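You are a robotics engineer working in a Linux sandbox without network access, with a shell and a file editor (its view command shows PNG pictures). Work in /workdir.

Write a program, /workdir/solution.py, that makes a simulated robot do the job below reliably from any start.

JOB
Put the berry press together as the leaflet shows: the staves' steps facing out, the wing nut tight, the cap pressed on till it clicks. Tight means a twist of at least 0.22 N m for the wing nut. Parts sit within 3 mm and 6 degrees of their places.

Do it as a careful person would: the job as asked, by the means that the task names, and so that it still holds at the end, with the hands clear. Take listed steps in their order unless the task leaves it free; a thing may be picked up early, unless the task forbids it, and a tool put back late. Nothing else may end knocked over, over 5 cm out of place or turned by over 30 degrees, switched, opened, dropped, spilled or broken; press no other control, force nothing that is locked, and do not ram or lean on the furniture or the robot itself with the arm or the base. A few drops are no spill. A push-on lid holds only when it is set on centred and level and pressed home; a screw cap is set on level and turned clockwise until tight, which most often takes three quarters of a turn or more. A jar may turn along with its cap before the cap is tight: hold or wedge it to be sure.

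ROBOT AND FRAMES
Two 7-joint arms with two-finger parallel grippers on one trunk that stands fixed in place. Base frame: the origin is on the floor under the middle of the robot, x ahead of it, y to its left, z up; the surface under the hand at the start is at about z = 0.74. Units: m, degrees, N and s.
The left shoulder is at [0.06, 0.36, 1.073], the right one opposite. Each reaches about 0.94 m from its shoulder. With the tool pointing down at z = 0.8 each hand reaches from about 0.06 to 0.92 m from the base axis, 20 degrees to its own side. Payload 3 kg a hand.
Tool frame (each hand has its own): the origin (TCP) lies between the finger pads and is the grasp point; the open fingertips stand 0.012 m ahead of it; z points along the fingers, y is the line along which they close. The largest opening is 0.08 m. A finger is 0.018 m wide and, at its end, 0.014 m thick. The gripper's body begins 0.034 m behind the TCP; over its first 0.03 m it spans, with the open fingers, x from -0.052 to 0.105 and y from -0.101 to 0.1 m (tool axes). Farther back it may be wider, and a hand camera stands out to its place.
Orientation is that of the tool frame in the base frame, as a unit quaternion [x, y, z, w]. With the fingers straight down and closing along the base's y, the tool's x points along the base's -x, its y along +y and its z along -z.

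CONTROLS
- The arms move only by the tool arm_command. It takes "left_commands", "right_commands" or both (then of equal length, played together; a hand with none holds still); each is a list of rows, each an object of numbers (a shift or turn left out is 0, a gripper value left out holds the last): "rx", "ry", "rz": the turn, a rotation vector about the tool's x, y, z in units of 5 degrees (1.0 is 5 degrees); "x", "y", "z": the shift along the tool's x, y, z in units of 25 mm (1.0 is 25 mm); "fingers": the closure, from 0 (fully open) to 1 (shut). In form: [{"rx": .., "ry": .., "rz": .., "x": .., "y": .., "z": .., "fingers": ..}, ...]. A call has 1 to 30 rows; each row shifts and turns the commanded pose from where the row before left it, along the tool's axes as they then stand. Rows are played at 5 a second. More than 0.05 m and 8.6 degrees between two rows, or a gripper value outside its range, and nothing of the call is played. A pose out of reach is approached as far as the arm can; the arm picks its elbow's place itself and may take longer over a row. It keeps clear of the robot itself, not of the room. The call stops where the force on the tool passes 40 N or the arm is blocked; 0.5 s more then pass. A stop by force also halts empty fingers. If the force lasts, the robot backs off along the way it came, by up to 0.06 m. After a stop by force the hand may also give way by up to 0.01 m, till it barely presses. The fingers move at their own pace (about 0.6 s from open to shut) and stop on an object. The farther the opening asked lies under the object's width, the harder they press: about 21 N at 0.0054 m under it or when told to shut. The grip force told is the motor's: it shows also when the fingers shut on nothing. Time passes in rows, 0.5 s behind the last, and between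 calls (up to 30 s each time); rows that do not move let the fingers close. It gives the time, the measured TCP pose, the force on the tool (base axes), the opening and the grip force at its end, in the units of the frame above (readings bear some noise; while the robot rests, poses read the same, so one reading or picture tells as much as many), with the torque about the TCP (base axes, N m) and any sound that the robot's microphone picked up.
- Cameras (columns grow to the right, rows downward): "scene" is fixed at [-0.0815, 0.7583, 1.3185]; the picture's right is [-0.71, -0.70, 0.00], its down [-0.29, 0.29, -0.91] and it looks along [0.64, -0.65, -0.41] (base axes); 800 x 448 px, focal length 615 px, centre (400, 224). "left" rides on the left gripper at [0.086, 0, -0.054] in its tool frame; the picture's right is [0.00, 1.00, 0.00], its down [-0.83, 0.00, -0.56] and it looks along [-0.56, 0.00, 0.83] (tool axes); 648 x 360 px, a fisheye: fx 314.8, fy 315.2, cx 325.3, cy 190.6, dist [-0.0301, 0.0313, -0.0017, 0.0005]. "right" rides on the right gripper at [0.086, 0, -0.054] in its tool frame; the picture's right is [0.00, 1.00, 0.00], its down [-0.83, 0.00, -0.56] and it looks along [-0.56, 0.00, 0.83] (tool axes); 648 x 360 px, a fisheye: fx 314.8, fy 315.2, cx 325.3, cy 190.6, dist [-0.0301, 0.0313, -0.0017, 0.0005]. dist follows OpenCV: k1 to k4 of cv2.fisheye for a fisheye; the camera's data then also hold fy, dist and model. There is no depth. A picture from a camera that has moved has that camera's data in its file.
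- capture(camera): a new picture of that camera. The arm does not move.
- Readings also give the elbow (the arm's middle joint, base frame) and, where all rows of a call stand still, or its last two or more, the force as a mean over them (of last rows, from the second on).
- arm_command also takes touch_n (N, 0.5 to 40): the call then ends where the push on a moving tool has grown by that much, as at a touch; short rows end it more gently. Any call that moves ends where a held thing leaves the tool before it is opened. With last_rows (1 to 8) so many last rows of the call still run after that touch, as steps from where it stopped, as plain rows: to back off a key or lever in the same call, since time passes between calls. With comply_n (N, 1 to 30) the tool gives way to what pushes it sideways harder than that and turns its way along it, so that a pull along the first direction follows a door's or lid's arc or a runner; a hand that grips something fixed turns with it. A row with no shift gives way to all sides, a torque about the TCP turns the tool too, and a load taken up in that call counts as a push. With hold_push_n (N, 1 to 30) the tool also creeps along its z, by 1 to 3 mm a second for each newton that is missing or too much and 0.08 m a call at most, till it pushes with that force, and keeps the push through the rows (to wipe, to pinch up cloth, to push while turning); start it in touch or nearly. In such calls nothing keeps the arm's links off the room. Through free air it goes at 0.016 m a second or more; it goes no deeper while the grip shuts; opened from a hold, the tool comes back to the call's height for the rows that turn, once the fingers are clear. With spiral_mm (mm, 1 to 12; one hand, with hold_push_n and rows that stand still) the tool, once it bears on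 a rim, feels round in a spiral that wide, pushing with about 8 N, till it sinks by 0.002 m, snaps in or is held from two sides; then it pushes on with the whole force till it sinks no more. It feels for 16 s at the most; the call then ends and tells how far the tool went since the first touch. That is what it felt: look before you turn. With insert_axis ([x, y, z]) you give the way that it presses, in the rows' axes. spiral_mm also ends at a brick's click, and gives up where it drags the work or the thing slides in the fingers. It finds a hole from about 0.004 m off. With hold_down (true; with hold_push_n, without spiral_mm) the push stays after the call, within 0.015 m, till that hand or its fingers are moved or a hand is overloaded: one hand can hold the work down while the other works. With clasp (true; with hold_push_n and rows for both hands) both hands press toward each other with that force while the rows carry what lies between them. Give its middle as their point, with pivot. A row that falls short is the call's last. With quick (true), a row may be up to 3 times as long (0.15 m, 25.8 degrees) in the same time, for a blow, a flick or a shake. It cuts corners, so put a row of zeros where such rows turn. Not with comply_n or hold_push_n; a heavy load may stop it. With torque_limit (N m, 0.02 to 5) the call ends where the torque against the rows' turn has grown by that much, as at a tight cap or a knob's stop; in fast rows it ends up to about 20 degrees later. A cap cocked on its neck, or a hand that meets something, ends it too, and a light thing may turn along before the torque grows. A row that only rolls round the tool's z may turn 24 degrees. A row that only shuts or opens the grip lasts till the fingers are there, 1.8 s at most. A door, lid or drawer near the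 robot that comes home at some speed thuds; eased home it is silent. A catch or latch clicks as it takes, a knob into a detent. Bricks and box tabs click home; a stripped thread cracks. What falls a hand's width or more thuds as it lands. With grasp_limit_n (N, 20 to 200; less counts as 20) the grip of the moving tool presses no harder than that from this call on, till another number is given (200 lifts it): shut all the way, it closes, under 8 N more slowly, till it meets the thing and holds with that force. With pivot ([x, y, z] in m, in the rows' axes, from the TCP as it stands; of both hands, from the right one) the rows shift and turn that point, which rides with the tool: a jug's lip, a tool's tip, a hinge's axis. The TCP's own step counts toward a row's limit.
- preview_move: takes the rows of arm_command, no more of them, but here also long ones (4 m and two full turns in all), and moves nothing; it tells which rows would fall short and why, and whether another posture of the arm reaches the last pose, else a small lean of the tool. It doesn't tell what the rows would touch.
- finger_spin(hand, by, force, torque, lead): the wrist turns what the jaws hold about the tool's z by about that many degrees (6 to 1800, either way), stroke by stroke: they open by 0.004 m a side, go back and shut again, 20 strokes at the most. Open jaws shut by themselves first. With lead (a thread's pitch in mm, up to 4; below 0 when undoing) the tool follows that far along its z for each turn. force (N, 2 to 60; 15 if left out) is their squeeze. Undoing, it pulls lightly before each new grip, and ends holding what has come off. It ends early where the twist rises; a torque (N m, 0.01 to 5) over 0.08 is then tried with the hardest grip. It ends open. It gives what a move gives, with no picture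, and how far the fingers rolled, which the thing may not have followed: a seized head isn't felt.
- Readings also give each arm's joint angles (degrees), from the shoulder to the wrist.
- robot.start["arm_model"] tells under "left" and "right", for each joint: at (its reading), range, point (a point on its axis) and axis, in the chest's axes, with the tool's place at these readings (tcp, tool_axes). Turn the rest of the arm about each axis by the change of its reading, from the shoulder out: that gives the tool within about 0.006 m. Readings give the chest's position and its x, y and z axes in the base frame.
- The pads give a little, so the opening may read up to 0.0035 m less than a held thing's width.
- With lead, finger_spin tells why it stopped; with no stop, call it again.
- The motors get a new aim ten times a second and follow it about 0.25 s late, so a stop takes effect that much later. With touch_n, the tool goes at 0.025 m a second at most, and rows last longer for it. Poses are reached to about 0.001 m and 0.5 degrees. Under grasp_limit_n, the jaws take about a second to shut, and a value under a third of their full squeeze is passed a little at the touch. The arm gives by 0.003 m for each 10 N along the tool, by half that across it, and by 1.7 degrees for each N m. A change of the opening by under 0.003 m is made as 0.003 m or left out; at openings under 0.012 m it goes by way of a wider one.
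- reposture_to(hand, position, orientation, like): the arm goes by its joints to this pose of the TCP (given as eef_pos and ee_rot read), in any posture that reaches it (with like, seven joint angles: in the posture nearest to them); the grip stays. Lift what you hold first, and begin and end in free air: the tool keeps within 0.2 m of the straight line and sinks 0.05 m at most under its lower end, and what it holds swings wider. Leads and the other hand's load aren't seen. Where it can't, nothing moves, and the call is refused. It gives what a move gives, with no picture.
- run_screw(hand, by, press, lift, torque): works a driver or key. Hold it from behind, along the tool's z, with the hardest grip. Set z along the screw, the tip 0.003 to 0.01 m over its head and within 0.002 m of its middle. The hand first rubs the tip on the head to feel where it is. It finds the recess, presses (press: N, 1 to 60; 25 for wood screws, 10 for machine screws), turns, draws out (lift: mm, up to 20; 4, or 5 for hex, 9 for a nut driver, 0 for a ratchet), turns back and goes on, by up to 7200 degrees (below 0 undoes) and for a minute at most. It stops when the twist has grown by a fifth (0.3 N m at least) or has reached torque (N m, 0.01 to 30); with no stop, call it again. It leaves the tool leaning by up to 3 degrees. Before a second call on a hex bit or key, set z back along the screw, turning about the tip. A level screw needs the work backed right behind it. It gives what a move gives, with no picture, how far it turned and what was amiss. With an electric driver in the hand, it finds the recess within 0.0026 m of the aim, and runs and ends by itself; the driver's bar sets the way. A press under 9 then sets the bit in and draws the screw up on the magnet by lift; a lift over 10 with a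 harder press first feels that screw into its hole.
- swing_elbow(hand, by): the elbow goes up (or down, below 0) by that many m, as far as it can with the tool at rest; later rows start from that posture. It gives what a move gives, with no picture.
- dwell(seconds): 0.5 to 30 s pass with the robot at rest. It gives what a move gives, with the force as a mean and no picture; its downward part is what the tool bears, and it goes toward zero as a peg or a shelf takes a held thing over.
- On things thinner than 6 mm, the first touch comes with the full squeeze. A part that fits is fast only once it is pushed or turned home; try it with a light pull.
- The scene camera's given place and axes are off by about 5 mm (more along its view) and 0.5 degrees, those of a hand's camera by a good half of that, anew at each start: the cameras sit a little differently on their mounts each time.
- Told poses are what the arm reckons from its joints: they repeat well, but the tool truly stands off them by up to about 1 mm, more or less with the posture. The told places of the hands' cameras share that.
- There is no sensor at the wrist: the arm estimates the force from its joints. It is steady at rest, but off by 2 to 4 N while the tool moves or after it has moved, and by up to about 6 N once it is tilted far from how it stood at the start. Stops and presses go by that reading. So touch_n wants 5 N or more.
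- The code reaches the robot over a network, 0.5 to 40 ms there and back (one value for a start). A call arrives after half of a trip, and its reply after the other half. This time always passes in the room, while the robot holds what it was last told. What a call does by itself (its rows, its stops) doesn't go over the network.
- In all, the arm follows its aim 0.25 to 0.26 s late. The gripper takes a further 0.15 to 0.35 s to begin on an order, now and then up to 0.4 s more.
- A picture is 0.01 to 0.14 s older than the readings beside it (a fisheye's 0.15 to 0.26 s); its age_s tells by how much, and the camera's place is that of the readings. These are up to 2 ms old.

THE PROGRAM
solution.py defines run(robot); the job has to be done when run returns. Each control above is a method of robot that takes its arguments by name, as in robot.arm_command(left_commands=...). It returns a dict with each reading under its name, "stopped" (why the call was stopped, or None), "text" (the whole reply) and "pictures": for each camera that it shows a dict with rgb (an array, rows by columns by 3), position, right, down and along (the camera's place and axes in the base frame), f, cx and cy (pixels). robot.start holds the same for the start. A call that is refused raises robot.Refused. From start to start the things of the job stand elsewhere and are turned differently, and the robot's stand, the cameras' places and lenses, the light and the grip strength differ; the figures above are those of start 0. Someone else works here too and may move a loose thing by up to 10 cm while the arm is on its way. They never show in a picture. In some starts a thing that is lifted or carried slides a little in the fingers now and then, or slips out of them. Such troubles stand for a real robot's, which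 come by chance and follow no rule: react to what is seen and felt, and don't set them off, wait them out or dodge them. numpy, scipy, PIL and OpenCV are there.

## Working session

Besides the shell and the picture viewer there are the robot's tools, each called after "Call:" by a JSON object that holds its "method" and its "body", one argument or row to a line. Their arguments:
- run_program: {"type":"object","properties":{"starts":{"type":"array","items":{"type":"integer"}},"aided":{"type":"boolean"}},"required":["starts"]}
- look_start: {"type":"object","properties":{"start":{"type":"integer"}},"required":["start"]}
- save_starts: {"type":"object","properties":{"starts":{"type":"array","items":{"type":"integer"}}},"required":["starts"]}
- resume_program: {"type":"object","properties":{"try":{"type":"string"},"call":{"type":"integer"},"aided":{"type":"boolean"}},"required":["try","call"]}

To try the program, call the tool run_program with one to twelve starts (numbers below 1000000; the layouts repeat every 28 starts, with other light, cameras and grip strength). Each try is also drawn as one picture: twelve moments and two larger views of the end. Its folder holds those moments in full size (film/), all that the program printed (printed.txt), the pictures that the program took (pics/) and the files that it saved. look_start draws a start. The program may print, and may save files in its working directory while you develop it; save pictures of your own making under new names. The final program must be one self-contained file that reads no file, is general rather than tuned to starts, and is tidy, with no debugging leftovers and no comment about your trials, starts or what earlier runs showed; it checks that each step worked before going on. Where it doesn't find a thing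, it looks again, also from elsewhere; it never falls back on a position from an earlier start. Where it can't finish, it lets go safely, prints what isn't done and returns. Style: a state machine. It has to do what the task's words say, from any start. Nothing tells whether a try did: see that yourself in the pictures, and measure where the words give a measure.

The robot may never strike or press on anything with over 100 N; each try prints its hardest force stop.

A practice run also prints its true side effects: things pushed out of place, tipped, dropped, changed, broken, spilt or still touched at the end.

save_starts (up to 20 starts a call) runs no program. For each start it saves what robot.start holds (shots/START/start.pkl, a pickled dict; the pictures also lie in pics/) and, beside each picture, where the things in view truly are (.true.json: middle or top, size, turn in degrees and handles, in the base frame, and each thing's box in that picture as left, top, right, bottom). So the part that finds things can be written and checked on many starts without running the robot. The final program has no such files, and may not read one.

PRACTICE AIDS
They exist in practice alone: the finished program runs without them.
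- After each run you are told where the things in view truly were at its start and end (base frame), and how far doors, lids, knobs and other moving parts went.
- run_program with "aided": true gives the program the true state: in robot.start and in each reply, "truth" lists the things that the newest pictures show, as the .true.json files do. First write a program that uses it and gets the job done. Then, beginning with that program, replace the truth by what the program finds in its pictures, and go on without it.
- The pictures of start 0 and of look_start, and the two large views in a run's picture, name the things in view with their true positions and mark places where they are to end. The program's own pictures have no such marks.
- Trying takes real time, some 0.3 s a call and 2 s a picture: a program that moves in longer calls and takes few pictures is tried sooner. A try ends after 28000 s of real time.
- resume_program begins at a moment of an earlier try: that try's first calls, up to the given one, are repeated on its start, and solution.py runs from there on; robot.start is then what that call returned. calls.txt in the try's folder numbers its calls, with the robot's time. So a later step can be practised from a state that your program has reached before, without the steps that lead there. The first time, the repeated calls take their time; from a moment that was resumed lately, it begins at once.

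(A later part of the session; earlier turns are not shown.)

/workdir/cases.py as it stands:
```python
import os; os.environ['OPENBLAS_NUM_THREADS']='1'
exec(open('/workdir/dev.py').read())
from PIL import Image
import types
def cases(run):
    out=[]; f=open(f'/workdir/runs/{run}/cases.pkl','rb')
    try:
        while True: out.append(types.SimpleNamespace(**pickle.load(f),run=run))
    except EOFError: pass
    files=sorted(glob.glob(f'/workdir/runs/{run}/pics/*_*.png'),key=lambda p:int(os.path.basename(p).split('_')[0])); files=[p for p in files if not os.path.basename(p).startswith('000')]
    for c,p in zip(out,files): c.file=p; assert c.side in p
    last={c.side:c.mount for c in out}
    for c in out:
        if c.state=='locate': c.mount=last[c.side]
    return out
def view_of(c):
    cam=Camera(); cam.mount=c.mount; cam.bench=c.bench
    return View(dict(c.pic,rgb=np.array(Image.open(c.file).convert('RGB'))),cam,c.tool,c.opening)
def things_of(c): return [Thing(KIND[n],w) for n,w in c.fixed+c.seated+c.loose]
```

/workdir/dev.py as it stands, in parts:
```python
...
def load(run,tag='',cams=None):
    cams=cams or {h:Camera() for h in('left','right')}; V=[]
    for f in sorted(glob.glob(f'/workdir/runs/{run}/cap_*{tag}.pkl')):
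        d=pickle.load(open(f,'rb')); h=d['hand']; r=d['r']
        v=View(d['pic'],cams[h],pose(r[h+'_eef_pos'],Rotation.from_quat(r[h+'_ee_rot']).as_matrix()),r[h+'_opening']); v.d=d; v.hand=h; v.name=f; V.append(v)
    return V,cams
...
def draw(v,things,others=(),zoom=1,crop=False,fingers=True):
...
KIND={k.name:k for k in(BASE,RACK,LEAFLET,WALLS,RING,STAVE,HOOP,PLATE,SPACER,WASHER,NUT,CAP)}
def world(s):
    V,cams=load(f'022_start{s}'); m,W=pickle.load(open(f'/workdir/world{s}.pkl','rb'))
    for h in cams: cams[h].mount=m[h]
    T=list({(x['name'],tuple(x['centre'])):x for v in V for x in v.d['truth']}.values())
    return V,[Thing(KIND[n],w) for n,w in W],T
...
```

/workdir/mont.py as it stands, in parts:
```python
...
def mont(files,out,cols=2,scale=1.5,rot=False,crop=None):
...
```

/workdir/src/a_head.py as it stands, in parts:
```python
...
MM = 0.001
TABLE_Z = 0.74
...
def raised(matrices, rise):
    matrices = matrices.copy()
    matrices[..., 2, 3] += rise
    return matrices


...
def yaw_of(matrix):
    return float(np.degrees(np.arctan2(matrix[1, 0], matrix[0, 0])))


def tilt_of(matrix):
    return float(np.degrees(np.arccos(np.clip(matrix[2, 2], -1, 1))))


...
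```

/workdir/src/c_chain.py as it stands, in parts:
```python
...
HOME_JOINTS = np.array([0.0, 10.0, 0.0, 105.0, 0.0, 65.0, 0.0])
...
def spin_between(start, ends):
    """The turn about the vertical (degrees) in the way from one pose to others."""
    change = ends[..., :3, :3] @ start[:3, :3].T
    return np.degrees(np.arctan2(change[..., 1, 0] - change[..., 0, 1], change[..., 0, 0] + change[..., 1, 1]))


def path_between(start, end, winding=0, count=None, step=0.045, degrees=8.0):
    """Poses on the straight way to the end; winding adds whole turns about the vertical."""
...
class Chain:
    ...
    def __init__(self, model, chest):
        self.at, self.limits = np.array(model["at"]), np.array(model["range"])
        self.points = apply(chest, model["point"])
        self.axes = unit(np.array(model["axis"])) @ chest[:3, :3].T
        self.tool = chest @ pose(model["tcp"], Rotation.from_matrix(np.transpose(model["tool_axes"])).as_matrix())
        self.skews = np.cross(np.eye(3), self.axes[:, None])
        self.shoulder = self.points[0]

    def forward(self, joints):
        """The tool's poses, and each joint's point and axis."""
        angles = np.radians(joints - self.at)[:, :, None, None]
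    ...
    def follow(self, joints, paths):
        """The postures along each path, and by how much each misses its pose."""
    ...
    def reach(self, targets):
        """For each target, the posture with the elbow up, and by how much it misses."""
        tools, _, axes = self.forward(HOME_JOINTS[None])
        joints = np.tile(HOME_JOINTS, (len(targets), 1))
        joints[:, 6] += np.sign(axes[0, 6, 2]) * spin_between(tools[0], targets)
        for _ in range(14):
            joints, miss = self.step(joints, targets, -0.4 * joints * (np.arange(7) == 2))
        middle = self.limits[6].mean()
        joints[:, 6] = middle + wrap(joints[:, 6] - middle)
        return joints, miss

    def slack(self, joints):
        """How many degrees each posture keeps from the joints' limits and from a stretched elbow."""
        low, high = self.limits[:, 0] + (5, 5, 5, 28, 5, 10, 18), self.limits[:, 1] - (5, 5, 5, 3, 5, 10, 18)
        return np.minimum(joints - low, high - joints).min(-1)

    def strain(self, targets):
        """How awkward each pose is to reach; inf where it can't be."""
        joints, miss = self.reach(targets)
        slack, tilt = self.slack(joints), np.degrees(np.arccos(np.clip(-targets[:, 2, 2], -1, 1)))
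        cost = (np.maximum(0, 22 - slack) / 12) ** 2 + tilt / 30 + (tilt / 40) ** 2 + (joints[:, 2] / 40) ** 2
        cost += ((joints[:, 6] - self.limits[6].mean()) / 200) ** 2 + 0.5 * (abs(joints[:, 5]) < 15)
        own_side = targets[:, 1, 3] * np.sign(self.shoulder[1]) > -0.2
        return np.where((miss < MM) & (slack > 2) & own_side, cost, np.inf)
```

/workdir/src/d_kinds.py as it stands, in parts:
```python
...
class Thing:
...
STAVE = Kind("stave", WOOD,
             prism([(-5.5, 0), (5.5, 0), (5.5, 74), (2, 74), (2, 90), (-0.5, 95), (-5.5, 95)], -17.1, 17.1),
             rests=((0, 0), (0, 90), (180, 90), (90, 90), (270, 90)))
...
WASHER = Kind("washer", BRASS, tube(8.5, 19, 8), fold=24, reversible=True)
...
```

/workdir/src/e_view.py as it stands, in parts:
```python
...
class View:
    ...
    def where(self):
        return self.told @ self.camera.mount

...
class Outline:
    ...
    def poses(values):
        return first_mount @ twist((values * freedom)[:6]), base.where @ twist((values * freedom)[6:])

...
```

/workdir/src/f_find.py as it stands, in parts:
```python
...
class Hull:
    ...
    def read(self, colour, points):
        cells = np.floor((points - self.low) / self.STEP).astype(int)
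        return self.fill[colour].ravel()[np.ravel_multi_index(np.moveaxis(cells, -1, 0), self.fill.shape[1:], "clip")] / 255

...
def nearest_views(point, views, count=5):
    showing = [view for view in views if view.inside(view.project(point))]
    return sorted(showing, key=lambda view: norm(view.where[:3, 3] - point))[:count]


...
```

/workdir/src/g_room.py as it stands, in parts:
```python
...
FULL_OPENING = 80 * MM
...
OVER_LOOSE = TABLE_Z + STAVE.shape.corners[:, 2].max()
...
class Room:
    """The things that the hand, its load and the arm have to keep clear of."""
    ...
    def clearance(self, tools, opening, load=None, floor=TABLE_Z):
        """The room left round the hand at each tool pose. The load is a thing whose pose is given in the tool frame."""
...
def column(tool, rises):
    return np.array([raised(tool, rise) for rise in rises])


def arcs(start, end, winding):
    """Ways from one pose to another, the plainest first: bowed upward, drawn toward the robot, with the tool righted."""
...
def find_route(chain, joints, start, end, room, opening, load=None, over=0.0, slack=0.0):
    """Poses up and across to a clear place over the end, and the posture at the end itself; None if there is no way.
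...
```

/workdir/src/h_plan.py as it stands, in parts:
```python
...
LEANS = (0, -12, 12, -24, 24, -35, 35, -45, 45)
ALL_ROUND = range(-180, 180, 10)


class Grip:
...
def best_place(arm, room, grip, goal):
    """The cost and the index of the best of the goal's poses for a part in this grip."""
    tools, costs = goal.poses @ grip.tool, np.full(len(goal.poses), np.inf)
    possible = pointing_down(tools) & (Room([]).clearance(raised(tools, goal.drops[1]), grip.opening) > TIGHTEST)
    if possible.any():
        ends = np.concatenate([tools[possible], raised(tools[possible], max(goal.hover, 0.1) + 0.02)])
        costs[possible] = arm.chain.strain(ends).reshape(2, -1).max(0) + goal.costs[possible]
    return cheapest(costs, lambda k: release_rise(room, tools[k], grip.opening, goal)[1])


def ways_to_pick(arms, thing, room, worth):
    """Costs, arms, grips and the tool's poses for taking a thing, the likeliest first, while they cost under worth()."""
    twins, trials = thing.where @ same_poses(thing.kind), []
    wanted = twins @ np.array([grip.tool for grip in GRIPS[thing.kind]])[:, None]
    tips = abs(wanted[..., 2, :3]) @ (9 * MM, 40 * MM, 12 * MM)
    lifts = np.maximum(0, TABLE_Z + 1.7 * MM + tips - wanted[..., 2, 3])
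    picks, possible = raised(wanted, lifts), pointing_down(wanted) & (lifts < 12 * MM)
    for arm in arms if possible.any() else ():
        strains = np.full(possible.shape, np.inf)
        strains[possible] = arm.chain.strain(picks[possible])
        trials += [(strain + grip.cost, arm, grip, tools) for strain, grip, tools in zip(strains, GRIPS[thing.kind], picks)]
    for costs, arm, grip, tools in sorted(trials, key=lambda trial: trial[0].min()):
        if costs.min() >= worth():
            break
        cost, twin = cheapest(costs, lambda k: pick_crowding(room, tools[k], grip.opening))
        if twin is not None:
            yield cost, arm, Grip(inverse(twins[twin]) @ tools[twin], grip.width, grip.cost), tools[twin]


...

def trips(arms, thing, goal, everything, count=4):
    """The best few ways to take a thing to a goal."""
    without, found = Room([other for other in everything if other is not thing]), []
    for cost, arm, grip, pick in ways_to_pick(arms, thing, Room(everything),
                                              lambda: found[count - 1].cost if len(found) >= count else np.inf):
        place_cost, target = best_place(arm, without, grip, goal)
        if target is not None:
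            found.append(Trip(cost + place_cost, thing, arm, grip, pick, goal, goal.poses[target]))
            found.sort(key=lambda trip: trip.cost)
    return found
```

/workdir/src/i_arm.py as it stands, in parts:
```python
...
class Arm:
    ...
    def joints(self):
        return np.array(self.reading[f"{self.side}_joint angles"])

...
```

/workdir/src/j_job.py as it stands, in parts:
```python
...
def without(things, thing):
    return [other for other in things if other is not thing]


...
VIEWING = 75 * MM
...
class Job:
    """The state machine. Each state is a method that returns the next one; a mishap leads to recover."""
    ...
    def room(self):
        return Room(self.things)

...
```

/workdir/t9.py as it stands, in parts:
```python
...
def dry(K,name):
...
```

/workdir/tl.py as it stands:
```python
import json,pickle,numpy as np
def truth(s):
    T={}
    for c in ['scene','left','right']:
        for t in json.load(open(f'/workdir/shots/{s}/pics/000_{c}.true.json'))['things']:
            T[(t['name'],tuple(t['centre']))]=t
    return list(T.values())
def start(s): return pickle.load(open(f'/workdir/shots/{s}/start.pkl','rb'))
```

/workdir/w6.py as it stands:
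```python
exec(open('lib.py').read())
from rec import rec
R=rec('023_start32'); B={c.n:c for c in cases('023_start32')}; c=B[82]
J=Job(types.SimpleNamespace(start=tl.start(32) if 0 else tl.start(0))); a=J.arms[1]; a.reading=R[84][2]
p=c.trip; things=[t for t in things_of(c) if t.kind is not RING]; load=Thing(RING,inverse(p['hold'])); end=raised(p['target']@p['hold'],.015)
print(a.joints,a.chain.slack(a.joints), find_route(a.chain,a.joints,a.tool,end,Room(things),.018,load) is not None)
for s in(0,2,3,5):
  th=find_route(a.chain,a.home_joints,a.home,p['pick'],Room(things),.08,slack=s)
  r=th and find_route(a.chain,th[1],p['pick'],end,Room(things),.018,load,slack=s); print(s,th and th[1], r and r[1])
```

```bash
cd /workdir; cat >> lib.py <<'E'
def why_route(chain, joints, start, end, room, opening, load=None, over=0.0, slack=0.0):
    count = max(len(path_between(start, end, winding)) for winding in (-1, 1)) // 2
    trials = np.array([path_between(start, end, winding, count) for winding in (-1, 0, 1)])
    roll = chain.follow(np.tile(joints, (3, 1)), trials)[0][:, -1, 6]
    winding = int(abs(roll - chain.limits[6].mean()).argmin()) - 1
    columns = [column(start, np.arange(0, 0.25, 0.008)), column(end, np.arange(over, 0.25, 0.008))]
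    gaps = [room.clearance(poses, opening, load, OVER_LOOSE) for poses in columns]; out=[]
    for wanted in (18 * MM, 7 * MM):
        first, last = (poses[np.argmax(gap >= wanted + 2 * MM)] for poses, gap in zip(columns, gaps))
        up, down = path_between(start, first, step=0.03), path_between(last, end, step=0.03)
        for across in arcs(first, last, winding):
            g=room.clearance(across, opening, load, OVER_LOOSE)
            if g.min()<wanted: out.append(f'gap{g.min()*1000:.0f}@{g.argmin()/len(g):.1f}'); continue
            postures, misses = (v[0] for v in chain.follow(joints[None], np.concatenate([up, across, down])[None])); s=chain.slack(postures)
            J=chain.forward(postures)[1]; links=np.linspace(J[:,3],J[:,4],5).reshape(-1,3)
            out.append(f'miss{misses.max()*1000:.0f} slack{s.min():.0f}@{s.argmin()/len(s):.1f}{postures[s.argmin()].astype(int) if s.min()<slack else ""} arm{room.tree.query(links)[0].min()*1000:.0f}/{(links[:,2].min()-TABLE_Z)*1000:.0f}')
    print('  w',winding,roll,'rises',(first[2,3]-start[2,3])*1000,(last[2,3]-end[2,3])*1000,len(out),'; '.join(out[:3]+out[8:11]+out[-2:]))
E
cat >> w6.py <<'E'
why_route(a.chain,a.joints,a.tool,end,Room(things),.018,load)
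why_route(a.chain,th[1],p['pick'],end,Room(things),.018,load)
E
python w6.py | tail -2
cat > w7.py <<'E'
exec(open('t9.py').read().split("if __name__")[0]); exec(open('lib.py').read().split("def groups")[1].split("return G")[1])
_p=Job.is_passable
def isp(J,trip,from_home=True):
    r=_p(J,trip)
    if not r and J.told<4:
        J.told+=1
        arm,g=trip.arm,trip.grip; print('\nNOPASS',trip.thing.kind.name,trip.thing.middle*1000,arm.side,f'w{g.width*1000:.0f} l{180-tilt_of(g.tool):.0f} c{trip.cost:.1f}', 'target',trip.target[:3,3]*1000)
        there=find_route(arm.chain, arm.home_joints, arm.home, trip.pick, J.room, FULL_OPENING, over=VIEWING, slack=2)
        if not there: print('  in',end=''); why_route(arm.chain, arm.home_joints, arm.home, trip.pick, J.room, FULL_OPENING, over=VIEWING, slack=2)
        else: why_route(arm.chain, there[1], trip.pick, trip.over_target, Room(without(J.things, trip.thing)), g.width, trip.load, slack=3)
    return r
Job.is_passable=isp; Job.told=0
for s in sys.argv[1:]:
    m,W=pickle.load(open(f'/workdir/world{s}.pkl','rb')); dry([Thing(KIND[n],w) for n,w in W],s)
E
(python w7.py 44 52 > o1.txt 2>&1 &); python w7.py 42 | grep -A1 NOPASS | cut -c1-520; sleep 30; grep -A1 NOPASS o1.txt | cut -c1-520
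```

```text
  w 1 [ 79.2 -54.  -49.7] rises 111.99999999999999 144.00000000000003 50 gap17@0.9; gap16@0.9; miss148 slack-121@0.8[  22   79   74   23 -279 -121 -219] arm154/209; miss0 slack-237@0.9[  38   25   -1  103  -48   56 -428] arm175/258; gap17@0.9; miss1 slack-254@1.0[  42   41   -7  100 -412   45  -56] arm176/258; miss0 slack-226@0.9[ 170  -43 -119  100  -80   80 -416] arm169/256; miss0 slack-225@0.9[ 167  -47 -114  100  -84   84 -416] arm169/256
  w 0 [  76.3  -51.1 -217.6] rises 103.99999999999999 144.00000000000003 50 gap0@0.6; gap0@0.6; miss0 slack41@0.1 arm172/260; miss0 slack40@0.2 arm172/260; gap14@0.8; miss0 slack35@0.3 arm172/260; miss0 slack16@0.4 arm172/256; miss0 slack20@0.4 arm172/256
NOPASS socket ring [ 552.96 -201.71  752.  ] right w18 l40 c8.3 target [730.48 -49.18 775.  ]
  in  w -1 [ -35.44  -25.64 -388.88] rises 0.0 98.99999999999997 50 miss7 slack-133@1.0[-74 -74 122 137  66  24 233] arm193/147; miss1 slack-133@1.0[-74 -74 122 137  65  23 234] arm193/147; miss0 slack-134@1.0[-75 -73 122 137  64  23 234] arm193/147; miss0 slack-131@1.0[-73 -77 121 137  68  26 232] arm192/146; miss1 slack-132@1.0[-73 -76 122 137  68  25 232] arm192/146; miss0 slack-129@1.0[-70 -82 120 136  74  31 229] arm191/144; miss0 slack-126@1.0[ -51 -118  113  135   97   67  227] arm189/142; miss0 slack-128@1.
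--
NOPASS stave [793.95  38.52 787.5 ] left w34 l0 c3.4 target [730.51   6.32 779.  ]
  w 0 [-401.48  -58.1   281.2 ] rises 103.99999999999999 40.000000000000036 26 miss1 slack-2@0.4[ 19  66  12  31 -11  82 -88] arm191/329; miss0 slack-2@0.2[ 19  66  12  31 -11  82 -88] arm191/329; miss0 slack-2@0.2[ 19  66  12  31 -11  82 -88] arm191/329; miss1 slack-2@0.2[ 19  66  12  31 -11  82 -88] arm191/329; miss9 slack-2@0.2[ 19  66  12  31 -11  82 -88] arm191/329; miss8 slack-2@0.2[ 19  66  12  31 -11  82 -88] arm191/329; miss4 slack2@0.2[ 19  65  12  36 -11  79 -88] arm188/325; miss4 slack2@0.2[ 19  65  12 
--
NOPASS stave [793.95  38.52 787.5 ] left w34 l0 c3.8 target [730.51   6.32 779.  ]
  w 0 [-401.59  -58.14  281.34] rises 103.99999999999999 40.000000000000036 26 miss0 slack-6@0.4[ 20  67  12  27 -11  85 -89] arm196/335; miss0 slack-6@0.2[ 20  67  12  27 -11  85 -89] arm196/335; miss0 slack-6@0.2[ 20  67  12  27 -11  85 -89] arm196/335; miss1 slack-6@0.2[ 20  67  12  27 -11  85 -89] arm196/335; miss7 slack-6@0.2[ 20  67  12  27 -11  85 -89] arm196/335; miss9 slack-6@0.2[ 20  67  12  27 -11  85 -89] arm196/335; miss4 slack1@0.2[ 19  65  12  34 -11  80 -88] arm193/331; miss4 slack1@0.2[ 19  65  12 
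--
NOPASS stave [793.95  38.52 787.5 ] left w34 l12 c4.3 target [730.51   6.32 779.  ]
  w 0 [-412.23  -67.64  296.58] rises 103.99999999999999 40.000000000000036 26 miss1 slack-57@0.9[ 27 100  11 -23   0  97 -65] arm186/194; miss1 slack-57@1.0[ 27 100  11 -23   0  97 -65] arm186/194; miss1 slack-57@1.0[ 27 100  11 -23   0  97 -65] arm186/194; miss2 slack-66@0.6[ 29  86  12 -31  -1 120 -70] arm186/195; miss7 slack-98@0.5[ 38 116  13 -63   0 122 -70] arm187/120; miss8 slack-96@0.5[ 37 111  12 -62  -1 126 -69] arm187/144; miss10 slack-2@0.2[ 16  67  12  31   0  81 -93] arm206/322; miss9 slack-2@0.2[ 16
```

```bash
cd /workdir; python - <<'E'
def sub(p,*pairs):
    s=open(p).read()
    for a,b in pairs:
        assert s.count(a)==1,(p,a,s.count(a)); s=s.replace(a,b)
    open(p,'w').write(s)
sub('src/g_room.py',('''    count = max(len(path_between(start, end, winding)) for winding in (-1, 1)) // 2
    trials = np.array([path_between(start, end, winding, count) for winding in (-1, 0, 1)])
    roll = chain.follow(np.tile(joints, (3, 1)), trials)[0][:, -1, 6]
    winding = int(abs(roll - chain.limits[6].mean()).argmin()) - 1
''','''    winding = chain.winding(joints, start, end)
'''))
sub('src/c_chain.py',('''        tools, _, axes = self.forward(HOME_JOINTS[None])
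        joints = np.tile(HOME_JOINTS, (len(targets), 1))
        joints[:, 6] += np.sign(axes[0, 6, 2]) * spin_between(tools[0], targets)
''','''        joints = np.tile(HOME_JOINTS, (len(targets), 1))
        joints[:, 6] += self.roll_sign * spin_between(self.home_tool, targets)
'''),
('''        self.shoulder = self.points[0]
''','''        self.shoulder = self.points[0]
        tools, _, axes = self.forward(HOME_JOINTS[None])
        self.home_tool, self.roll_sign = tools[0], np.sign(axes[0, 6, 2])
'''),
('''    def slack(self, joints):''','''    def winding(self, joints, start, end):
        """The whole turns to add on the way between two poses so that the wrist rolls within its range."""
        roll = self.reach(end[None])[0][0, 6] - joints[6]
        return round((self.roll_sign * roll - spin_between(start, end)) / 360)

    def slack(self, joints):'''),
('''    def strain(self, targets):
        """How awkward each pose is to reach; inf where it can't be."""
        joints, miss = self.reach(targets)
''','''    def strain(self, targets, rise=0.0):
        """How awkward each pose is to reach, and to rise from; inf where it can't be done."""
        if rise:
            return np.maximum(self.strain(targets), self.strain(raised(targets, rise)))
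        joints, miss = self.reach(targets)
'''))
sub('src/h_plan.py',('''        ends = np.concatenate([tools[possible], raised(tools[possible], max(goal.hover, 0.1) + 0.02)])
        costs[possible] = arm.chain.strain(ends).reshape(2, -1).max(0) + goal.costs[possible]
''','''        costs[possible] = arm.chain.strain(tools[possible], max(goal.hover + 0.02, LIFT)) + goal.costs[possible]
'''),('arm.chain.strain(picks[possible])','arm.chain.strain(picks[possible], LIFT)'),
('''ALL_ROUND = range(-180, 180, 10)
''','''ALL_ROUND = range(-180, 180, 10)
LIFT = 0.12
'''),('count=4):','count=6):'))
sub('lib.py',('''    count = max(len(path_between(start, end, winding)) for winding in (-1, 1)) // 2
    trials = np.array([path_between(start, end, winding, count) for winding in (-1, 0, 1)])
    roll = chain.follow(np.tile(joints, (3, 1)), trials)[0][:, -1, 6]
    winding = int(abs(roll - chain.limits[6].mean()).argmin()) - 1
''','''    winding=chain.winding(joints,start,end); roll=joints[6]
'''))
E
cat > w8.py <<'E'
exec(open('lib.py').read()); ims=[]
for s,kind in((36,WASHER),(40,STAVE)):
    V,K,T=world(s); t=[t for t in K if t.kind is kind and (kind is WASHER or not t.upright)][0]
    print(s,K[0].where[:3,3]*1000,'leaf',(K[1].where[:3,3]-K[0].where[:3,3])*1000,yaw_of(K[1].where),t.middle*1000,t.where[:3,2])
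    for v in nearest_views(t.middle,V,2): ims.append(draw(v,[t,K[1]],K))
mont(ims,'pics/a.png',2,1.3)
E
python w8.py
```

```text
36 [680.3 -51.2 740. ] leaf [198.1  20.    0. ] -0.02707625408128855 [819.7 -91.2 744. ] [0. 0. 1.]
40 [679.8  48.8 740. ] leaf [194.4   1.3   0. ] 1.723496578982269 [825.6 115.9 745.5] [0.6 0.8 0. ]
```

View /workdir/pics/a.png

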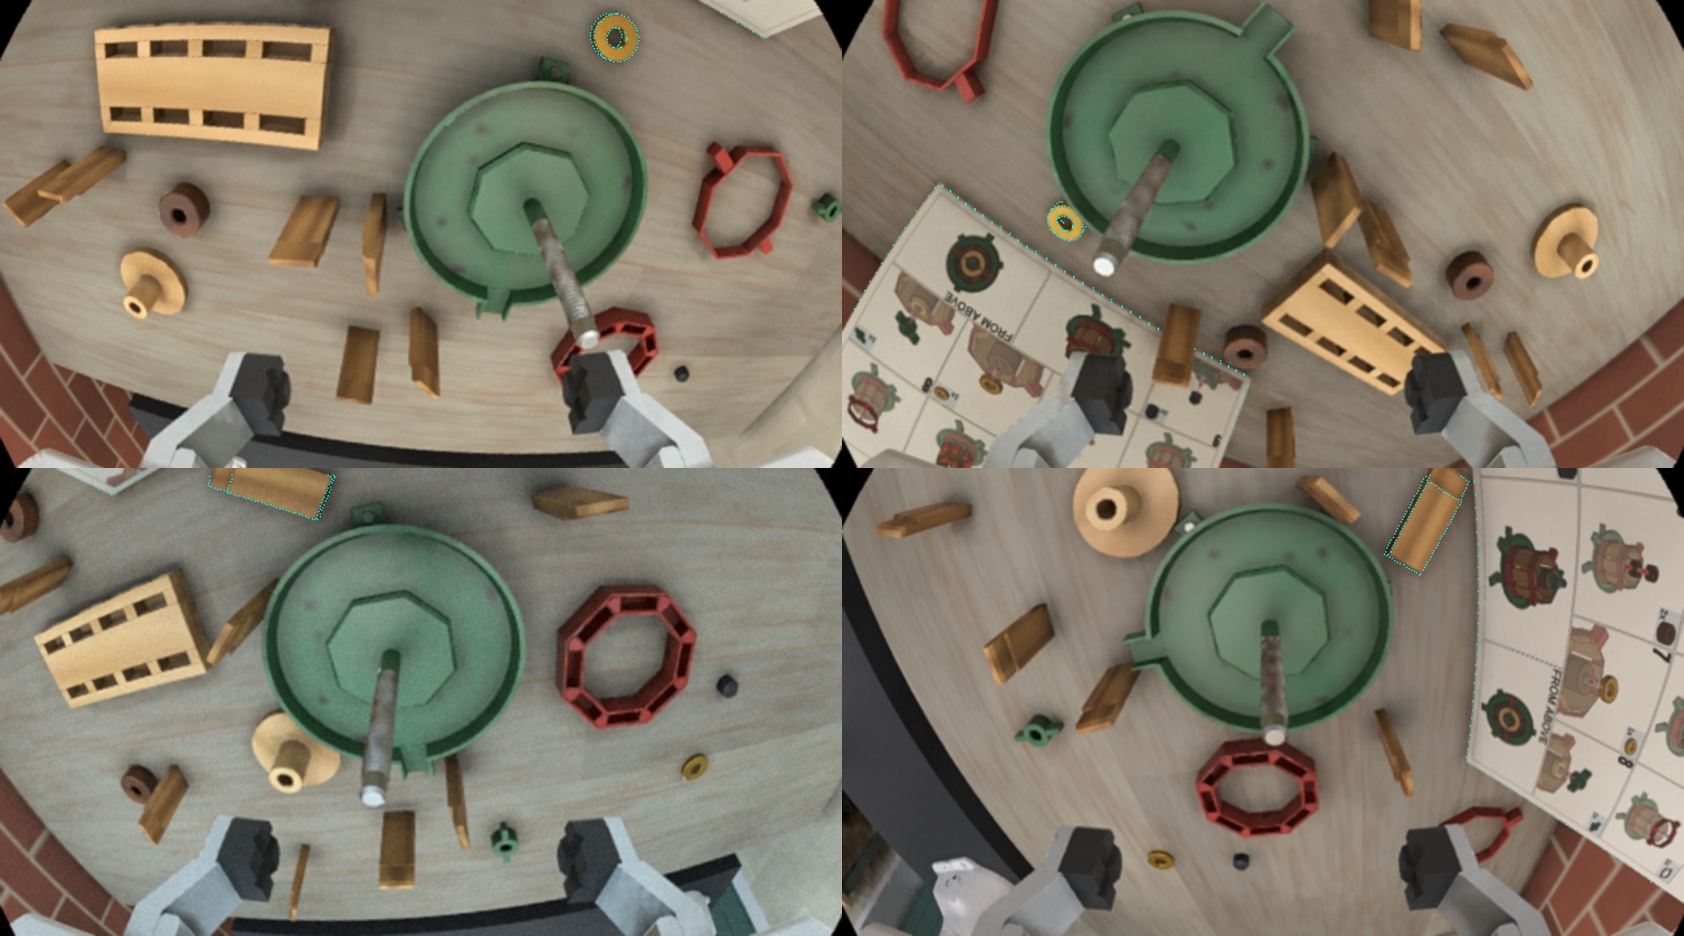

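```bash
cd /workdir && ls && wc -l src/* && cat build.sh && cat src/a_head.py src/b_shape.py src/c_chain.py src/d_kinds.py
```

```text
__pycache__
build.sh
cal30.pkl
camlib.py
cases.py
col.pkl
col1.py
dev.py
devwrap.py
ex.py
ex2.py
g1.py
g2.py
geo.py
lib.py
m1.py
m2.py
m3.py
m4.py
m5.pkl
m5b.pkl
m5c.pkl
mont.py
nut_exp.py
o1.txt
o2.txt
pics
rec.py
replay.py
runs
shots
solution.py
src
start0
t1.py
t10.py
t11.py
t12.py
t13.py
t14.py
t2.py
t3.py
t4.py
t5.py
t6.py
t7.py
t8.py
t9.py
tl.py
v1.py
v2.py
v3.py
v4.py
v5.py
w1.py
w2.py
w3.py
w4.py
w5.py
w6.py
w7.py
w8.py
world30.pkl
world32.pkl
world34.pkl
world36.pkl
world38.pkl
world40.pkl
world42.pkl
world44.pkl
world49.pkl
world50.pkl
world52.pkl
world55.pkl
   88 src/a_head.py
   98 src/b_shape.py
  119 src/c_chain.py
  100 src/d_kinds.py
  258 src/e_view.py
  159 src/f_find.py
  111 src/g_room.py
  215 src/h_plan.py
  131 src/i_arm.py
  493 src/j_job.py
 1772 total
#!/bin/bash
# usage: build.sh [dev]
cd /workdir
if [ "$1" = dev ]; then (echo 'import os; os.environ["OPENBLAS_NUM_THREADS"]="1"'; for f in src/*.py; do cat $f; echo; done; cat devwrap.py) > solution.py
else for f in src/*.py; do cat $f; [ $f != src/j_job.py ] && echo; done > solution.py; fi
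python -c "import ast;ast.parse(open('/workdir/solution.py').read())"
"""Puts the berry press together as its leaflet shows.

The hand cameras are calibrated on the press's base, and every part is found by fitting its shape to the pictures.
A state machine takes the parts in the leaflet's order: find, pick, carry, fit, check.
"""
import itertools
import re

import cv2
import numpy as np
from scipy import ndimage
from scipy.spatial import cKDTree
from scipy.spatial.transform import Rotation

MM = 0.001
TABLE_Z = 0.74
UP = np.array([0.0, 0.0, 1.0])


# ---------------------------------------------------------------- poses (4 x 4 matrices)

def turn(axis, degrees):
    return Rotation.from_euler(axis, degrees, degrees=True).as_matrix()


def pose(position=(0, 0, 0), axes=None):
    matrix = np.eye(4)
    matrix[:3, 3] = position
    if axes is not None:
        matrix[:3, :3] = axes
    return matrix


def flat_pose(x, y, z, yaw=0.0):
    return pose((x, y, z), turn("z", yaw))


def twist(six):
    """The pose for a shift (m) and a rotation vector (rad)."""
    return pose(six[:3], Rotation.from_rotvec(six[3:]).as_matrix())


def inverse(matrix):
    axes = matrix[:3, :3].T
    return pose(-axes @ matrix[:3, 3], axes)


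def apply(matrix, points):
    return np.asarray(points, float) @ matrix[:3, :3].T + matrix[:3, 3]


def shifted(matrix, shift):
    return pose(matrix[:3, 3] + shift, matrix[:3, :3])


def raised(matrices, rise):
    matrices = matrices.copy()
    matrices[..., 2, 3] += rise
    return matrices


def heading(degrees):
    return turn("z", degrees)[:, 0]


def yaw_of(matrix):
    return float(np.degrees(np.arctan2(matrix[1, 0], matrix[0, 0])))


def tilt_of(matrix):
    return float(np.degrees(np.arccos(np.clip(matrix[2, 2], -1, 1))))


def angle_between(a, b):
    return float(np.degrees(np.arccos(np.clip((np.trace(a[:3, :3].T @ b[:3, :3]) - 1) / 2, -1, 1))))


def wrap(degrees, period=360.0):
    return (degrees + period / 2) % period - period / 2


def norm(vectors):
    return np.linalg.norm(vectors, axis=-1)


def unit(vectors):
    return vectors / (norm(vectors)[..., None] + 1e-12)


# ---------------------------------------------------------------- shapes (built in mm, kept in m)

def lathe(profile, sides=24):
    """The faces of a solid of revolution. The profile (apothem, z) runs counter-clockwise; a flat side faces +x."""
    angles = (np.arange(sides) + 0.5) * 2 * np.pi / sides
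    stretch = 1 / np.cos(np.pi / sides) if sides <= 8 else 2 / (1 + np.cos(np.pi / sides))
    rim = np.stack([np.cos(angles), np.sin(angles), 0 * angles], 1) * stretch
    rings = [rim * r + UP * z for r, z in profile]
    faces = []
    for (r0, _), (r1, _), low, high in zip(profile, profile[1:] + profile[:1], rings, rings[1:] + rings[:1]):
        if r0 and r1:
            faces += [np.array([low[k - 1], low[k], high[k], high[k - 1]]) for k in range(sides)]
        elif r0 or r1:
            faces.append(low if r0 else high[::-1])
    return faces


def prism(outline, y0, y1):
    """The faces of an outline (x, z; counter-clockwise, star-shaped from its first corner) drawn out along y."""
    front, back = (np.array([(x, y, z) for x, z in outline], float) for y in (y0, y1))
    sides = [np.array([front[k], front[k - 1], back[k - 1], back[k]]) for k in range(len(outline))]
    return sides + [front, back[::-1]]


def box(x0, x1, y0, y1, z0, z1):
    return prism([(x0, z0), (x1, z0), (x1, z1), (x0, z1)], y0, y1)


def turned(faces, *yaws):
    return [face @ turn("z", yaw).T for yaw in yaws for face in faces]


class Shape:
    """A solid as flat faces, with its edges and the two face normals at each."""

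    def __init__(self, faces):
        faces = [face * MM for face in faces]
        self.triangles = np.array([(f[0], f[k], f[k + 1]) for f in faces for k in range(1, len(f) - 1)])
        self.corners = np.unique(np.round(np.concatenate(faces), 6), axis=0)
        open_edges, ends, normals = {}, [], []
        for face in faces:
            normal = np.cross(face, np.roll(face, -1, 0)).sum(0)
            normal = normal / norm(normal)
            keys = [tuple(np.round(corner, 7)) for corner in face]
            for k in range(len(face)):
                other = open_edges.pop((keys[k], keys[k - 1]), None)
                if other is None:
                    open_edges[keys[k - 1], keys[k]] = normal
                elif normal @ other < 0.9999:
                    ends.append((face[k - 1], face[k]))
                    normals.append((normal, other))
        self.ends, self.normals = np.array(ends), np.array(normals)
        self.sharp = (self.normals[:, 0] * self.normals[:, 1]).sum(1) < 0.85
        self.middle = (self.corners.min(0) + self.corners.max(0)) / 2
        self.radius = norm(self.corners - self.middle).max()
        a, b, c = self.triangles.transpose(1, 0, 2)
        self.area = norm(np.cross(b - a, c - a)).sum() / 2

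    def skin(self, count):
        """Points spread evenly over the surface, and the normal at each."""
        a, b, c = self.triangles.transpose(1, 0, 2)
        normals = np.cross(b - a, c - a)
        areas = np.cumsum(norm(normals))
        k = np.searchsorted(areas, (np.arange(count) + 0.5) / count * areas[-1])
        shares = np.random.default_rng(0).dirichlet((1, 1, 1), count)
        return (shares[:, :, None] * self.triangles[k]).sum(1), normals[k] / norm(normals[k])[:, None]

    def cloud(self, spacing):
        """Points that cover the surface and, more densely, the sharp edges."""
        points = self.skin(int(6 * self.area / spacing ** 2))[0]
        points = points[np.unique(np.round(points / spacing), axis=0, return_index=True)[1]]
        edges = [np.linspace(a, b, int(2 * norm(b - a) / spacing) + 2) for a, b in self.ends[self.sharp]]
        return np.unique(np.round(np.concatenate([points, *edges]), 5), axis=0)

    def hit(self, origin, rays):
        """How far along each ray (in its own lengths) this solid is met; inf where it isn't."""
        reach = np.full(len(rays), np.inf)
        to_middle = self.middle - origin
        near = np.flatnonzero(norm(np.cross(unit(rays), to_middle)) < self.radius)
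        if len(near):
            a, b, c = (self.triangles - origin).transpose(1, 0, 2)
            volume = (a * np.cross(b, c)).sum(1)
            a, b, c, volume = (v[volume < 0] for v in (a, b, c, volume))
            u, v, w = (rays[near] @ np.cross(p, q).T for p, q in ((a, b), (b, c), (c, a)))
            inside = (u <= 0) & (v <= 0) & (w <= 0)
            reach[near] = np.where(inside, volume / np.minimum(u + v + w, -1e-30), np.inf).min(1, initial=np.inf)
        return reach


def first_hit(things, origin, rays):
    """How far along each ray the nearest of the things is met."""
    reach = np.full(len(rays), np.inf)
    for thing in things:
        local = inverse(thing.where)
        reach = np.minimum(reach, thing.kind.shape.hit(apply(local, origin), rays @ local[:3, :3].T))
    return reach



# ---------------------------------------------------------------- arm kinematics

DOWN = np.diag([-1.0, 1.0, -1.0])
HOME_JOINTS = np.array([0.0, 10.0, 0.0, 105.0, 0.0, 65.0, 0.0])


def tool_axes(yaw, lean=0.0):
    """Fingers down, the camera on the side away from the yaw's direction. A lean above 0 raises the camera."""
    return turn("z", yaw) @ turn("y", lean) @ DOWN


def spin_between(start, ends):
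    """The turn about the vertical (degrees) in the way from one pose to others."""
    change = ends[..., :3, :3] @ start[:3, :3].T
    return np.degrees(np.arctan2(change[..., 1, 0] - change[..., 0, 1], change[..., 0, 0] + change[..., 1, 1]))


def path_between(start, end, winding=0, count=None, step=0.045, degrees=8.0):
    """Poses on the straight way to the end; winding adds whole turns about the vertical."""
    spin = spin_between(start, end) + 360 * winding
    rest = Rotation.from_matrix(turn("z", -spin) @ end[:3, :3] @ start[:3, :3].T).as_rotvec()
    if count is None:
        angle = np.hypot(spin, np.degrees(norm(rest)))
        count = int(np.ceil(max(1, norm(end[:3, 3] - start[:3, 3]) / step, angle / degrees)))
    share = np.arange(1, count + 1)[:, None] / count
    poses = np.tile(np.eye(4), (count, 1, 1))
    poses[:, :3, 3] = start[:3, 3] + share * (end[:3, 3] - start[:3, 3])
    poses[:, :3, :3] = turn("z", share * spin) @ Rotation.from_rotvec(share * rest).as_matrix() @ start[:3, :3]
    return poses


def rolling(start, end, first_yaw, last_yaw, pace):
    """Poses of the upright tool from one point and yaw to another, at so many degrees each."""
    count = int(abs(last_yaw - first_yaw) / pace) + 2
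    return [pose(point, tool_axes(yaw)) for point, yaw in zip(np.linspace(start, end, count), np.linspace(first_yaw, last_yaw, count))]


class Chain:
    """One arm's joints. All methods take whole batches of postures (degrees)."""

    def __init__(self, model, chest):
        self.at, self.limits = np.array(model["at"]), np.array(model["range"])
        self.points = apply(chest, model["point"])
        self.axes = unit(np.array(model["axis"])) @ chest[:3, :3].T
        self.tool = chest @ pose(model["tcp"], Rotation.from_matrix(np.transpose(model["tool_axes"])).as_matrix())
        self.skews = np.cross(np.eye(3), self.axes[:, None])
        self.shoulder = self.points[0]
        tools, _, axes = self.forward(HOME_JOINTS[None])
        self.home_tool, self.roll_sign = tools[0], np.sign(axes[0, 6, 2])

    def forward(self, joints):
        """The tool's poses, and each joint's point and axis."""
        angles = np.radians(joints - self.at)[:, :, None, None]
        turns = np.eye(3) + np.sin(angles) * self.skews + (1 - np.cos(angles)) * (self.skews @ self.skews)
        carried = np.tile(np.eye(4), (len(joints), 1, 1))
        points, axes = np.empty((2, len(joints), 7, 3))
        for k in range(7):
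            rotation = carried[:, :3, :3]
            points[:, k], axes[:, k] = rotation @ self.points[k] + carried[:, :3, 3], rotation @ self.axes[k]
            carried[:, :3, :3] = rotation @ turns[:, k]
            carried[:, :3, 3] = points[:, k] - carried[:, :3, :3] @ self.points[k]
        return carried @ self.tool, points, axes

    def step(self, joints, targets, pull=None):
        """The least change of the joints toward the targets, which is how the arm itself follows its aim."""
        tools, points, axes = self.forward(joints)
        jacobian = np.concatenate([np.cross(axes, tools[:, None, :3, 3] - points), 0.3 * axes], 2)
        turning = Rotation.from_matrix(targets[:, :3, :3] @ tools[:, :3, :3].transpose(0, 2, 1)).as_rotvec()
        error = np.concatenate([targets[:, :3, 3] - tools[:, :3, 3], 0.3 * turning], 1)
        solver = jacobian @ np.linalg.inv(jacobian.transpose(0, 2, 1) @ jacobian + 1e-5 * np.eye(6))
        change = np.degrees((solver @ error[:, :, None])[:, :, 0])
        if pull is not None:
            change += pull - (solver @ jacobian.transpose(0, 2, 1) @ pull[:, :, None])[:, :, 0]
        change *= np.minimum(1, 20 / (abs(change).max(1, keepdims=True) + 1e-9))
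        return joints + change, norm(error)

    def follow(self, joints, paths):
        """The postures along each path, and by how much each misses its pose."""
        postures, misses = [], []
        for targets in paths.transpose(1, 0, 2, 3):
            for _ in range(3):
                joints, miss = self.step(joints, targets)
            postures.append(joints)
            misses.append(miss)
        return np.stack(postures, 1), np.stack(misses, 1)

    def reach(self, targets):
        """For each target, the posture with the elbow up, and by how much it misses."""
        joints = np.tile(HOME_JOINTS, (len(targets), 1))
        joints[:, 6] += self.roll_sign * spin_between(self.home_tool, targets)
        for _ in range(14):
            joints, miss = self.step(joints, targets, -0.4 * joints * (np.arange(7) == 2))
        middle = self.limits[6].mean()
        joints[:, 6] = middle + wrap(joints[:, 6] - middle)
        return joints, miss

    def winding(self, joints, start, end):
        """The whole turns to add on the way between two poses so that the wrist rolls within its range."""
        roll = self.reach(end[None])[0][0, 6] - joints[6]
        return round((self.roll_sign * roll - spin_between(start, end)) / 360)

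    def slack(self, joints):
        """How many degrees each posture keeps from the joints' limits and from a stretched elbow."""
        low, high = self.limits[:, 0] + (5, 5, 5, 28, 5, 10, 18), self.limits[:, 1] - (5, 5, 5, 3, 5, 10, 18)
        return np.minimum(joints - low, high - joints).min(-1)

    def strain(self, targets, rise=0.0):
        """How awkward each pose is to reach, and to rise from; inf where it can't be done."""
        if rise:
            return np.maximum(self.strain(targets), self.strain(raised(targets, rise)))
        joints, miss = self.reach(targets)
        slack, tilt = self.slack(joints), np.degrees(np.arccos(np.clip(-targets[:, 2, 2], -1, 1)))
        cost = (np.maximum(0, 22 - slack) / 12) ** 2 + tilt / 30 + (tilt / 40) ** 2 + (joints[:, 2] / 40) ** 2
        cost += ((joints[:, 6] - self.limits[6].mean()) / 200) ** 2 + 0.5 * (abs(joints[:, 5]) < 15)
        own_side = targets[:, 1, 3] * np.sign(self.shoulder[1]) > -0.2
        return np.where((miss < MM) & (slack > 2) & own_side, cost, np.inf)


# ---------------------------------------------------------------- what there is

GREY, BLACK, RED, WOOD, WALNUT, BRASS, GREEN = range(7)

# Each colour is a line from lit to shaded, and a width, in (log R/G, log G/B, log G) against the bench's colour.
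PALETTE = np.array([
    [(0.00, 0.00, 0.60), (0.01, 0.01, -0.45), (0.040, 0.035, 0.15)],
    [(-0.06, -0.11, -0.55), (-0.02, -0.07, -1.90), (0.035, 0.035, 0.15)],
    [(0.45, 0.00, -0.50), (1.20, 0.10, -2.20), (0.110, 0.055, 0.40)],
    [(0.11, 0.18, 0.35), (0.27, 0.35, -0.70), (0.035, 0.050, 0.30)],
    [(0.17, 0.01, -0.40), (0.31, 0.21, -1.20), (0.040, 0.045, 0.30)],
    [(0.06, 0.45, 0.40), (0.20, 0.65, -0.40), (0.060, 0.075, 0.40)],
    [(-0.24, 0.08, 0.00), (-0.60, 0.35, -1.30), (0.080, 0.060, 0.40)]], np.float32)


class Kind:
    """A sort of thing. It looks the same fold times round its z, and also upside down if it is reversible.

    Each of its rests is a way to lie on the bench: a turn about its z, then a tilt about y.
    """

    def __init__(self, name, colour, faces, fold=1, reversible=False, rests=((0, 0),)):
        self.name, self.colour, self.fold, self.reversible = name, colour, fold, reversible
        self.shape = Shape(faces)
        self.rests = [turn("y", tilt) @ turn("z", spin) for spin, tilt in rests]
        self.skin, self.skin_normals = self.shape.skin(160)
        spacing = max(6 * MM, self.shape.radius / 35)
        self.cloud, self.berth = self.shape.cloud(spacing), spacing - 6 * MM

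    def resting(self, axes, x=0.0, y=0.0):
        """The pose on the bench with these axes and the middle over (x, y)."""
        middle = axes @ self.shape.middle
        return pose((x - middle[0], y - middle[1], TABLE_Z - (self.shape.corners @ axes[2]).min()), axes)

    def half_turn(self, axis):
        return pose(self.shape.middle, turn(axis, 180)) @ pose(-self.shape.middle)


class Thing:
    def __init__(self, kind, where):
        self.kind, self.where = kind, where
        self.shown = self.agreement = self.evidence = 0.0

    @property
    def middle(self):
        return apply(self.where, self.kind.shape.middle)

    @property
    def upright(self):
        return tilt_of(self.where) < 15 or (self.kind.reversible and tilt_of(self.where) > 165)

    @property
    def on_bench(self):
        """Whether it lies on the bench in one of its kind's ways."""
        return (abs(self.corners[:, 2].min() - TABLE_Z) < 0.1 * MM
                and any(norm(self.where[2, :3] - rest[2]) < 0.01 for rest in self.kind.rests))

    @property
    def corners(self):
        return apply(self.where, self.kind.shape.corners)


def tube(inner, outer, height, sides=32):
    return lathe([(inner, 0), (outer, 0), (outer, height), (inner, height)], sides)


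BASE = Kind("base", GREEN,
            lathe([(0, 31), (89.5, 31), (96.3, 49.3), (92, 49.3), (88.4, 35), (0, 35)], 48)
            + lathe([(0, 35.1), (46, 35.1), (46, 39.6), (43, 43), (0, 43)], 8)
            + lathe([(0, 43.1), (6.8, 43.1), (6.8, 178), (4.6, 182.4), (0, 182.4)], 16)
            + turned(prism([(-14, 32), (14, 32), (14, 35), (-14, 35)], 93, 123) + box(11.5, 14, 95, 123, 35.1, 46)
                     + box(-14, -11.5, 95, 123, 35.1, 46), 90)
            + turned(box(70, 110, -11.5, 11.5, 0, 6), 0, 120, 240))
RACK = Kind("rack", WOOD, box(-47.5, 47.5, -105, 105, 0, 24), fold=2)
LEAFLET = Kind("leaflet", GREY, prism([(0, 4.7), (2, 1), (230, 1), (230, 260), (149, 266.4)], -210, 210))
WALLS = Kind("walls", RED, box(392, 500, -730, 730, 0, 260) + box(-500, 500, 728, 830, 0, 260)
             + box(-500, 500, -830, -725, 0, 800))
PAD = Kind("finger pad", BLACK, box(-9.1, 9.1, 0, 9.2, -6.6, 8.1))
FINGER = Kind("finger", GREY, box(-11, 11, -2.5, 16, -9, 10) + box(-12, 12, 5, 30, -36, -6))

RING = Kind("socket ring", RED,
            lathe([(46.5, 0), (64.5, 0), (64.5, 24), (62.6, 24), (61.5, 4), (49.5, 4), (48.6, 24), (46.5, 24)], 8),
            fold=8, rests=((0, 0), (0, 180), (0, 90)))
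STAVE = Kind("stave", WOOD,
             prism([(-5.5, 0), (5.5, 0), (5.5, 74), (2, 74), (2, 90), (-0.5, 95), (-5.5, 95)], -17.1, 17.1),
             rests=((0, 0), (0, 90), (180, 90), (90, 90), (270, 90)))
HOOP = Kind("top hoop", RED, tube(59.4, 62.5, 18, 8) + turned(box(62.6, 88.5, -6.75, 6.75, 0.7, 17.3), 0, 180),
            fold=2, reversible=True)
PLATE = Kind("pressing plate", WOOD, lathe([(7.6, 0), (45, 0), (45, 12), (16, 12), (16, 52), (7.6, 52)], 32),
             fold=24, rests=((0, 0), (0, 126), (0, 180)))
SPACER = Kind("spacer", WALNUT, tube(7.5, 24, 24), fold=24, reversible=True, rests=((0, 0), (0, 90)))
WASHER = Kind("washer", BRASS, tube(8.5, 19, 8), fold=24, reversible=True)
NUT = Kind("wing nut", GREEN, tube(7.4, 15.8, 20) + turned(box(14, 34, -4, 4, 7, 19), 0, 180),
           fold=2, rests=((0, 0), (0, 180), (90, 90)))
CAP = Kind("cap", BLACK, lathe([(0, 0), (11, 0), (11, 14), (7, 18), (0, 18)]),
           fold=24, rests=((0, 0), (0, 180), (0, 90)))

LEAFLET_ORDER = [RING] + [STAVE] * 8 + [HOOP, PLATE, SPACER, SPACER, WASHER, NUT, CAP]
```

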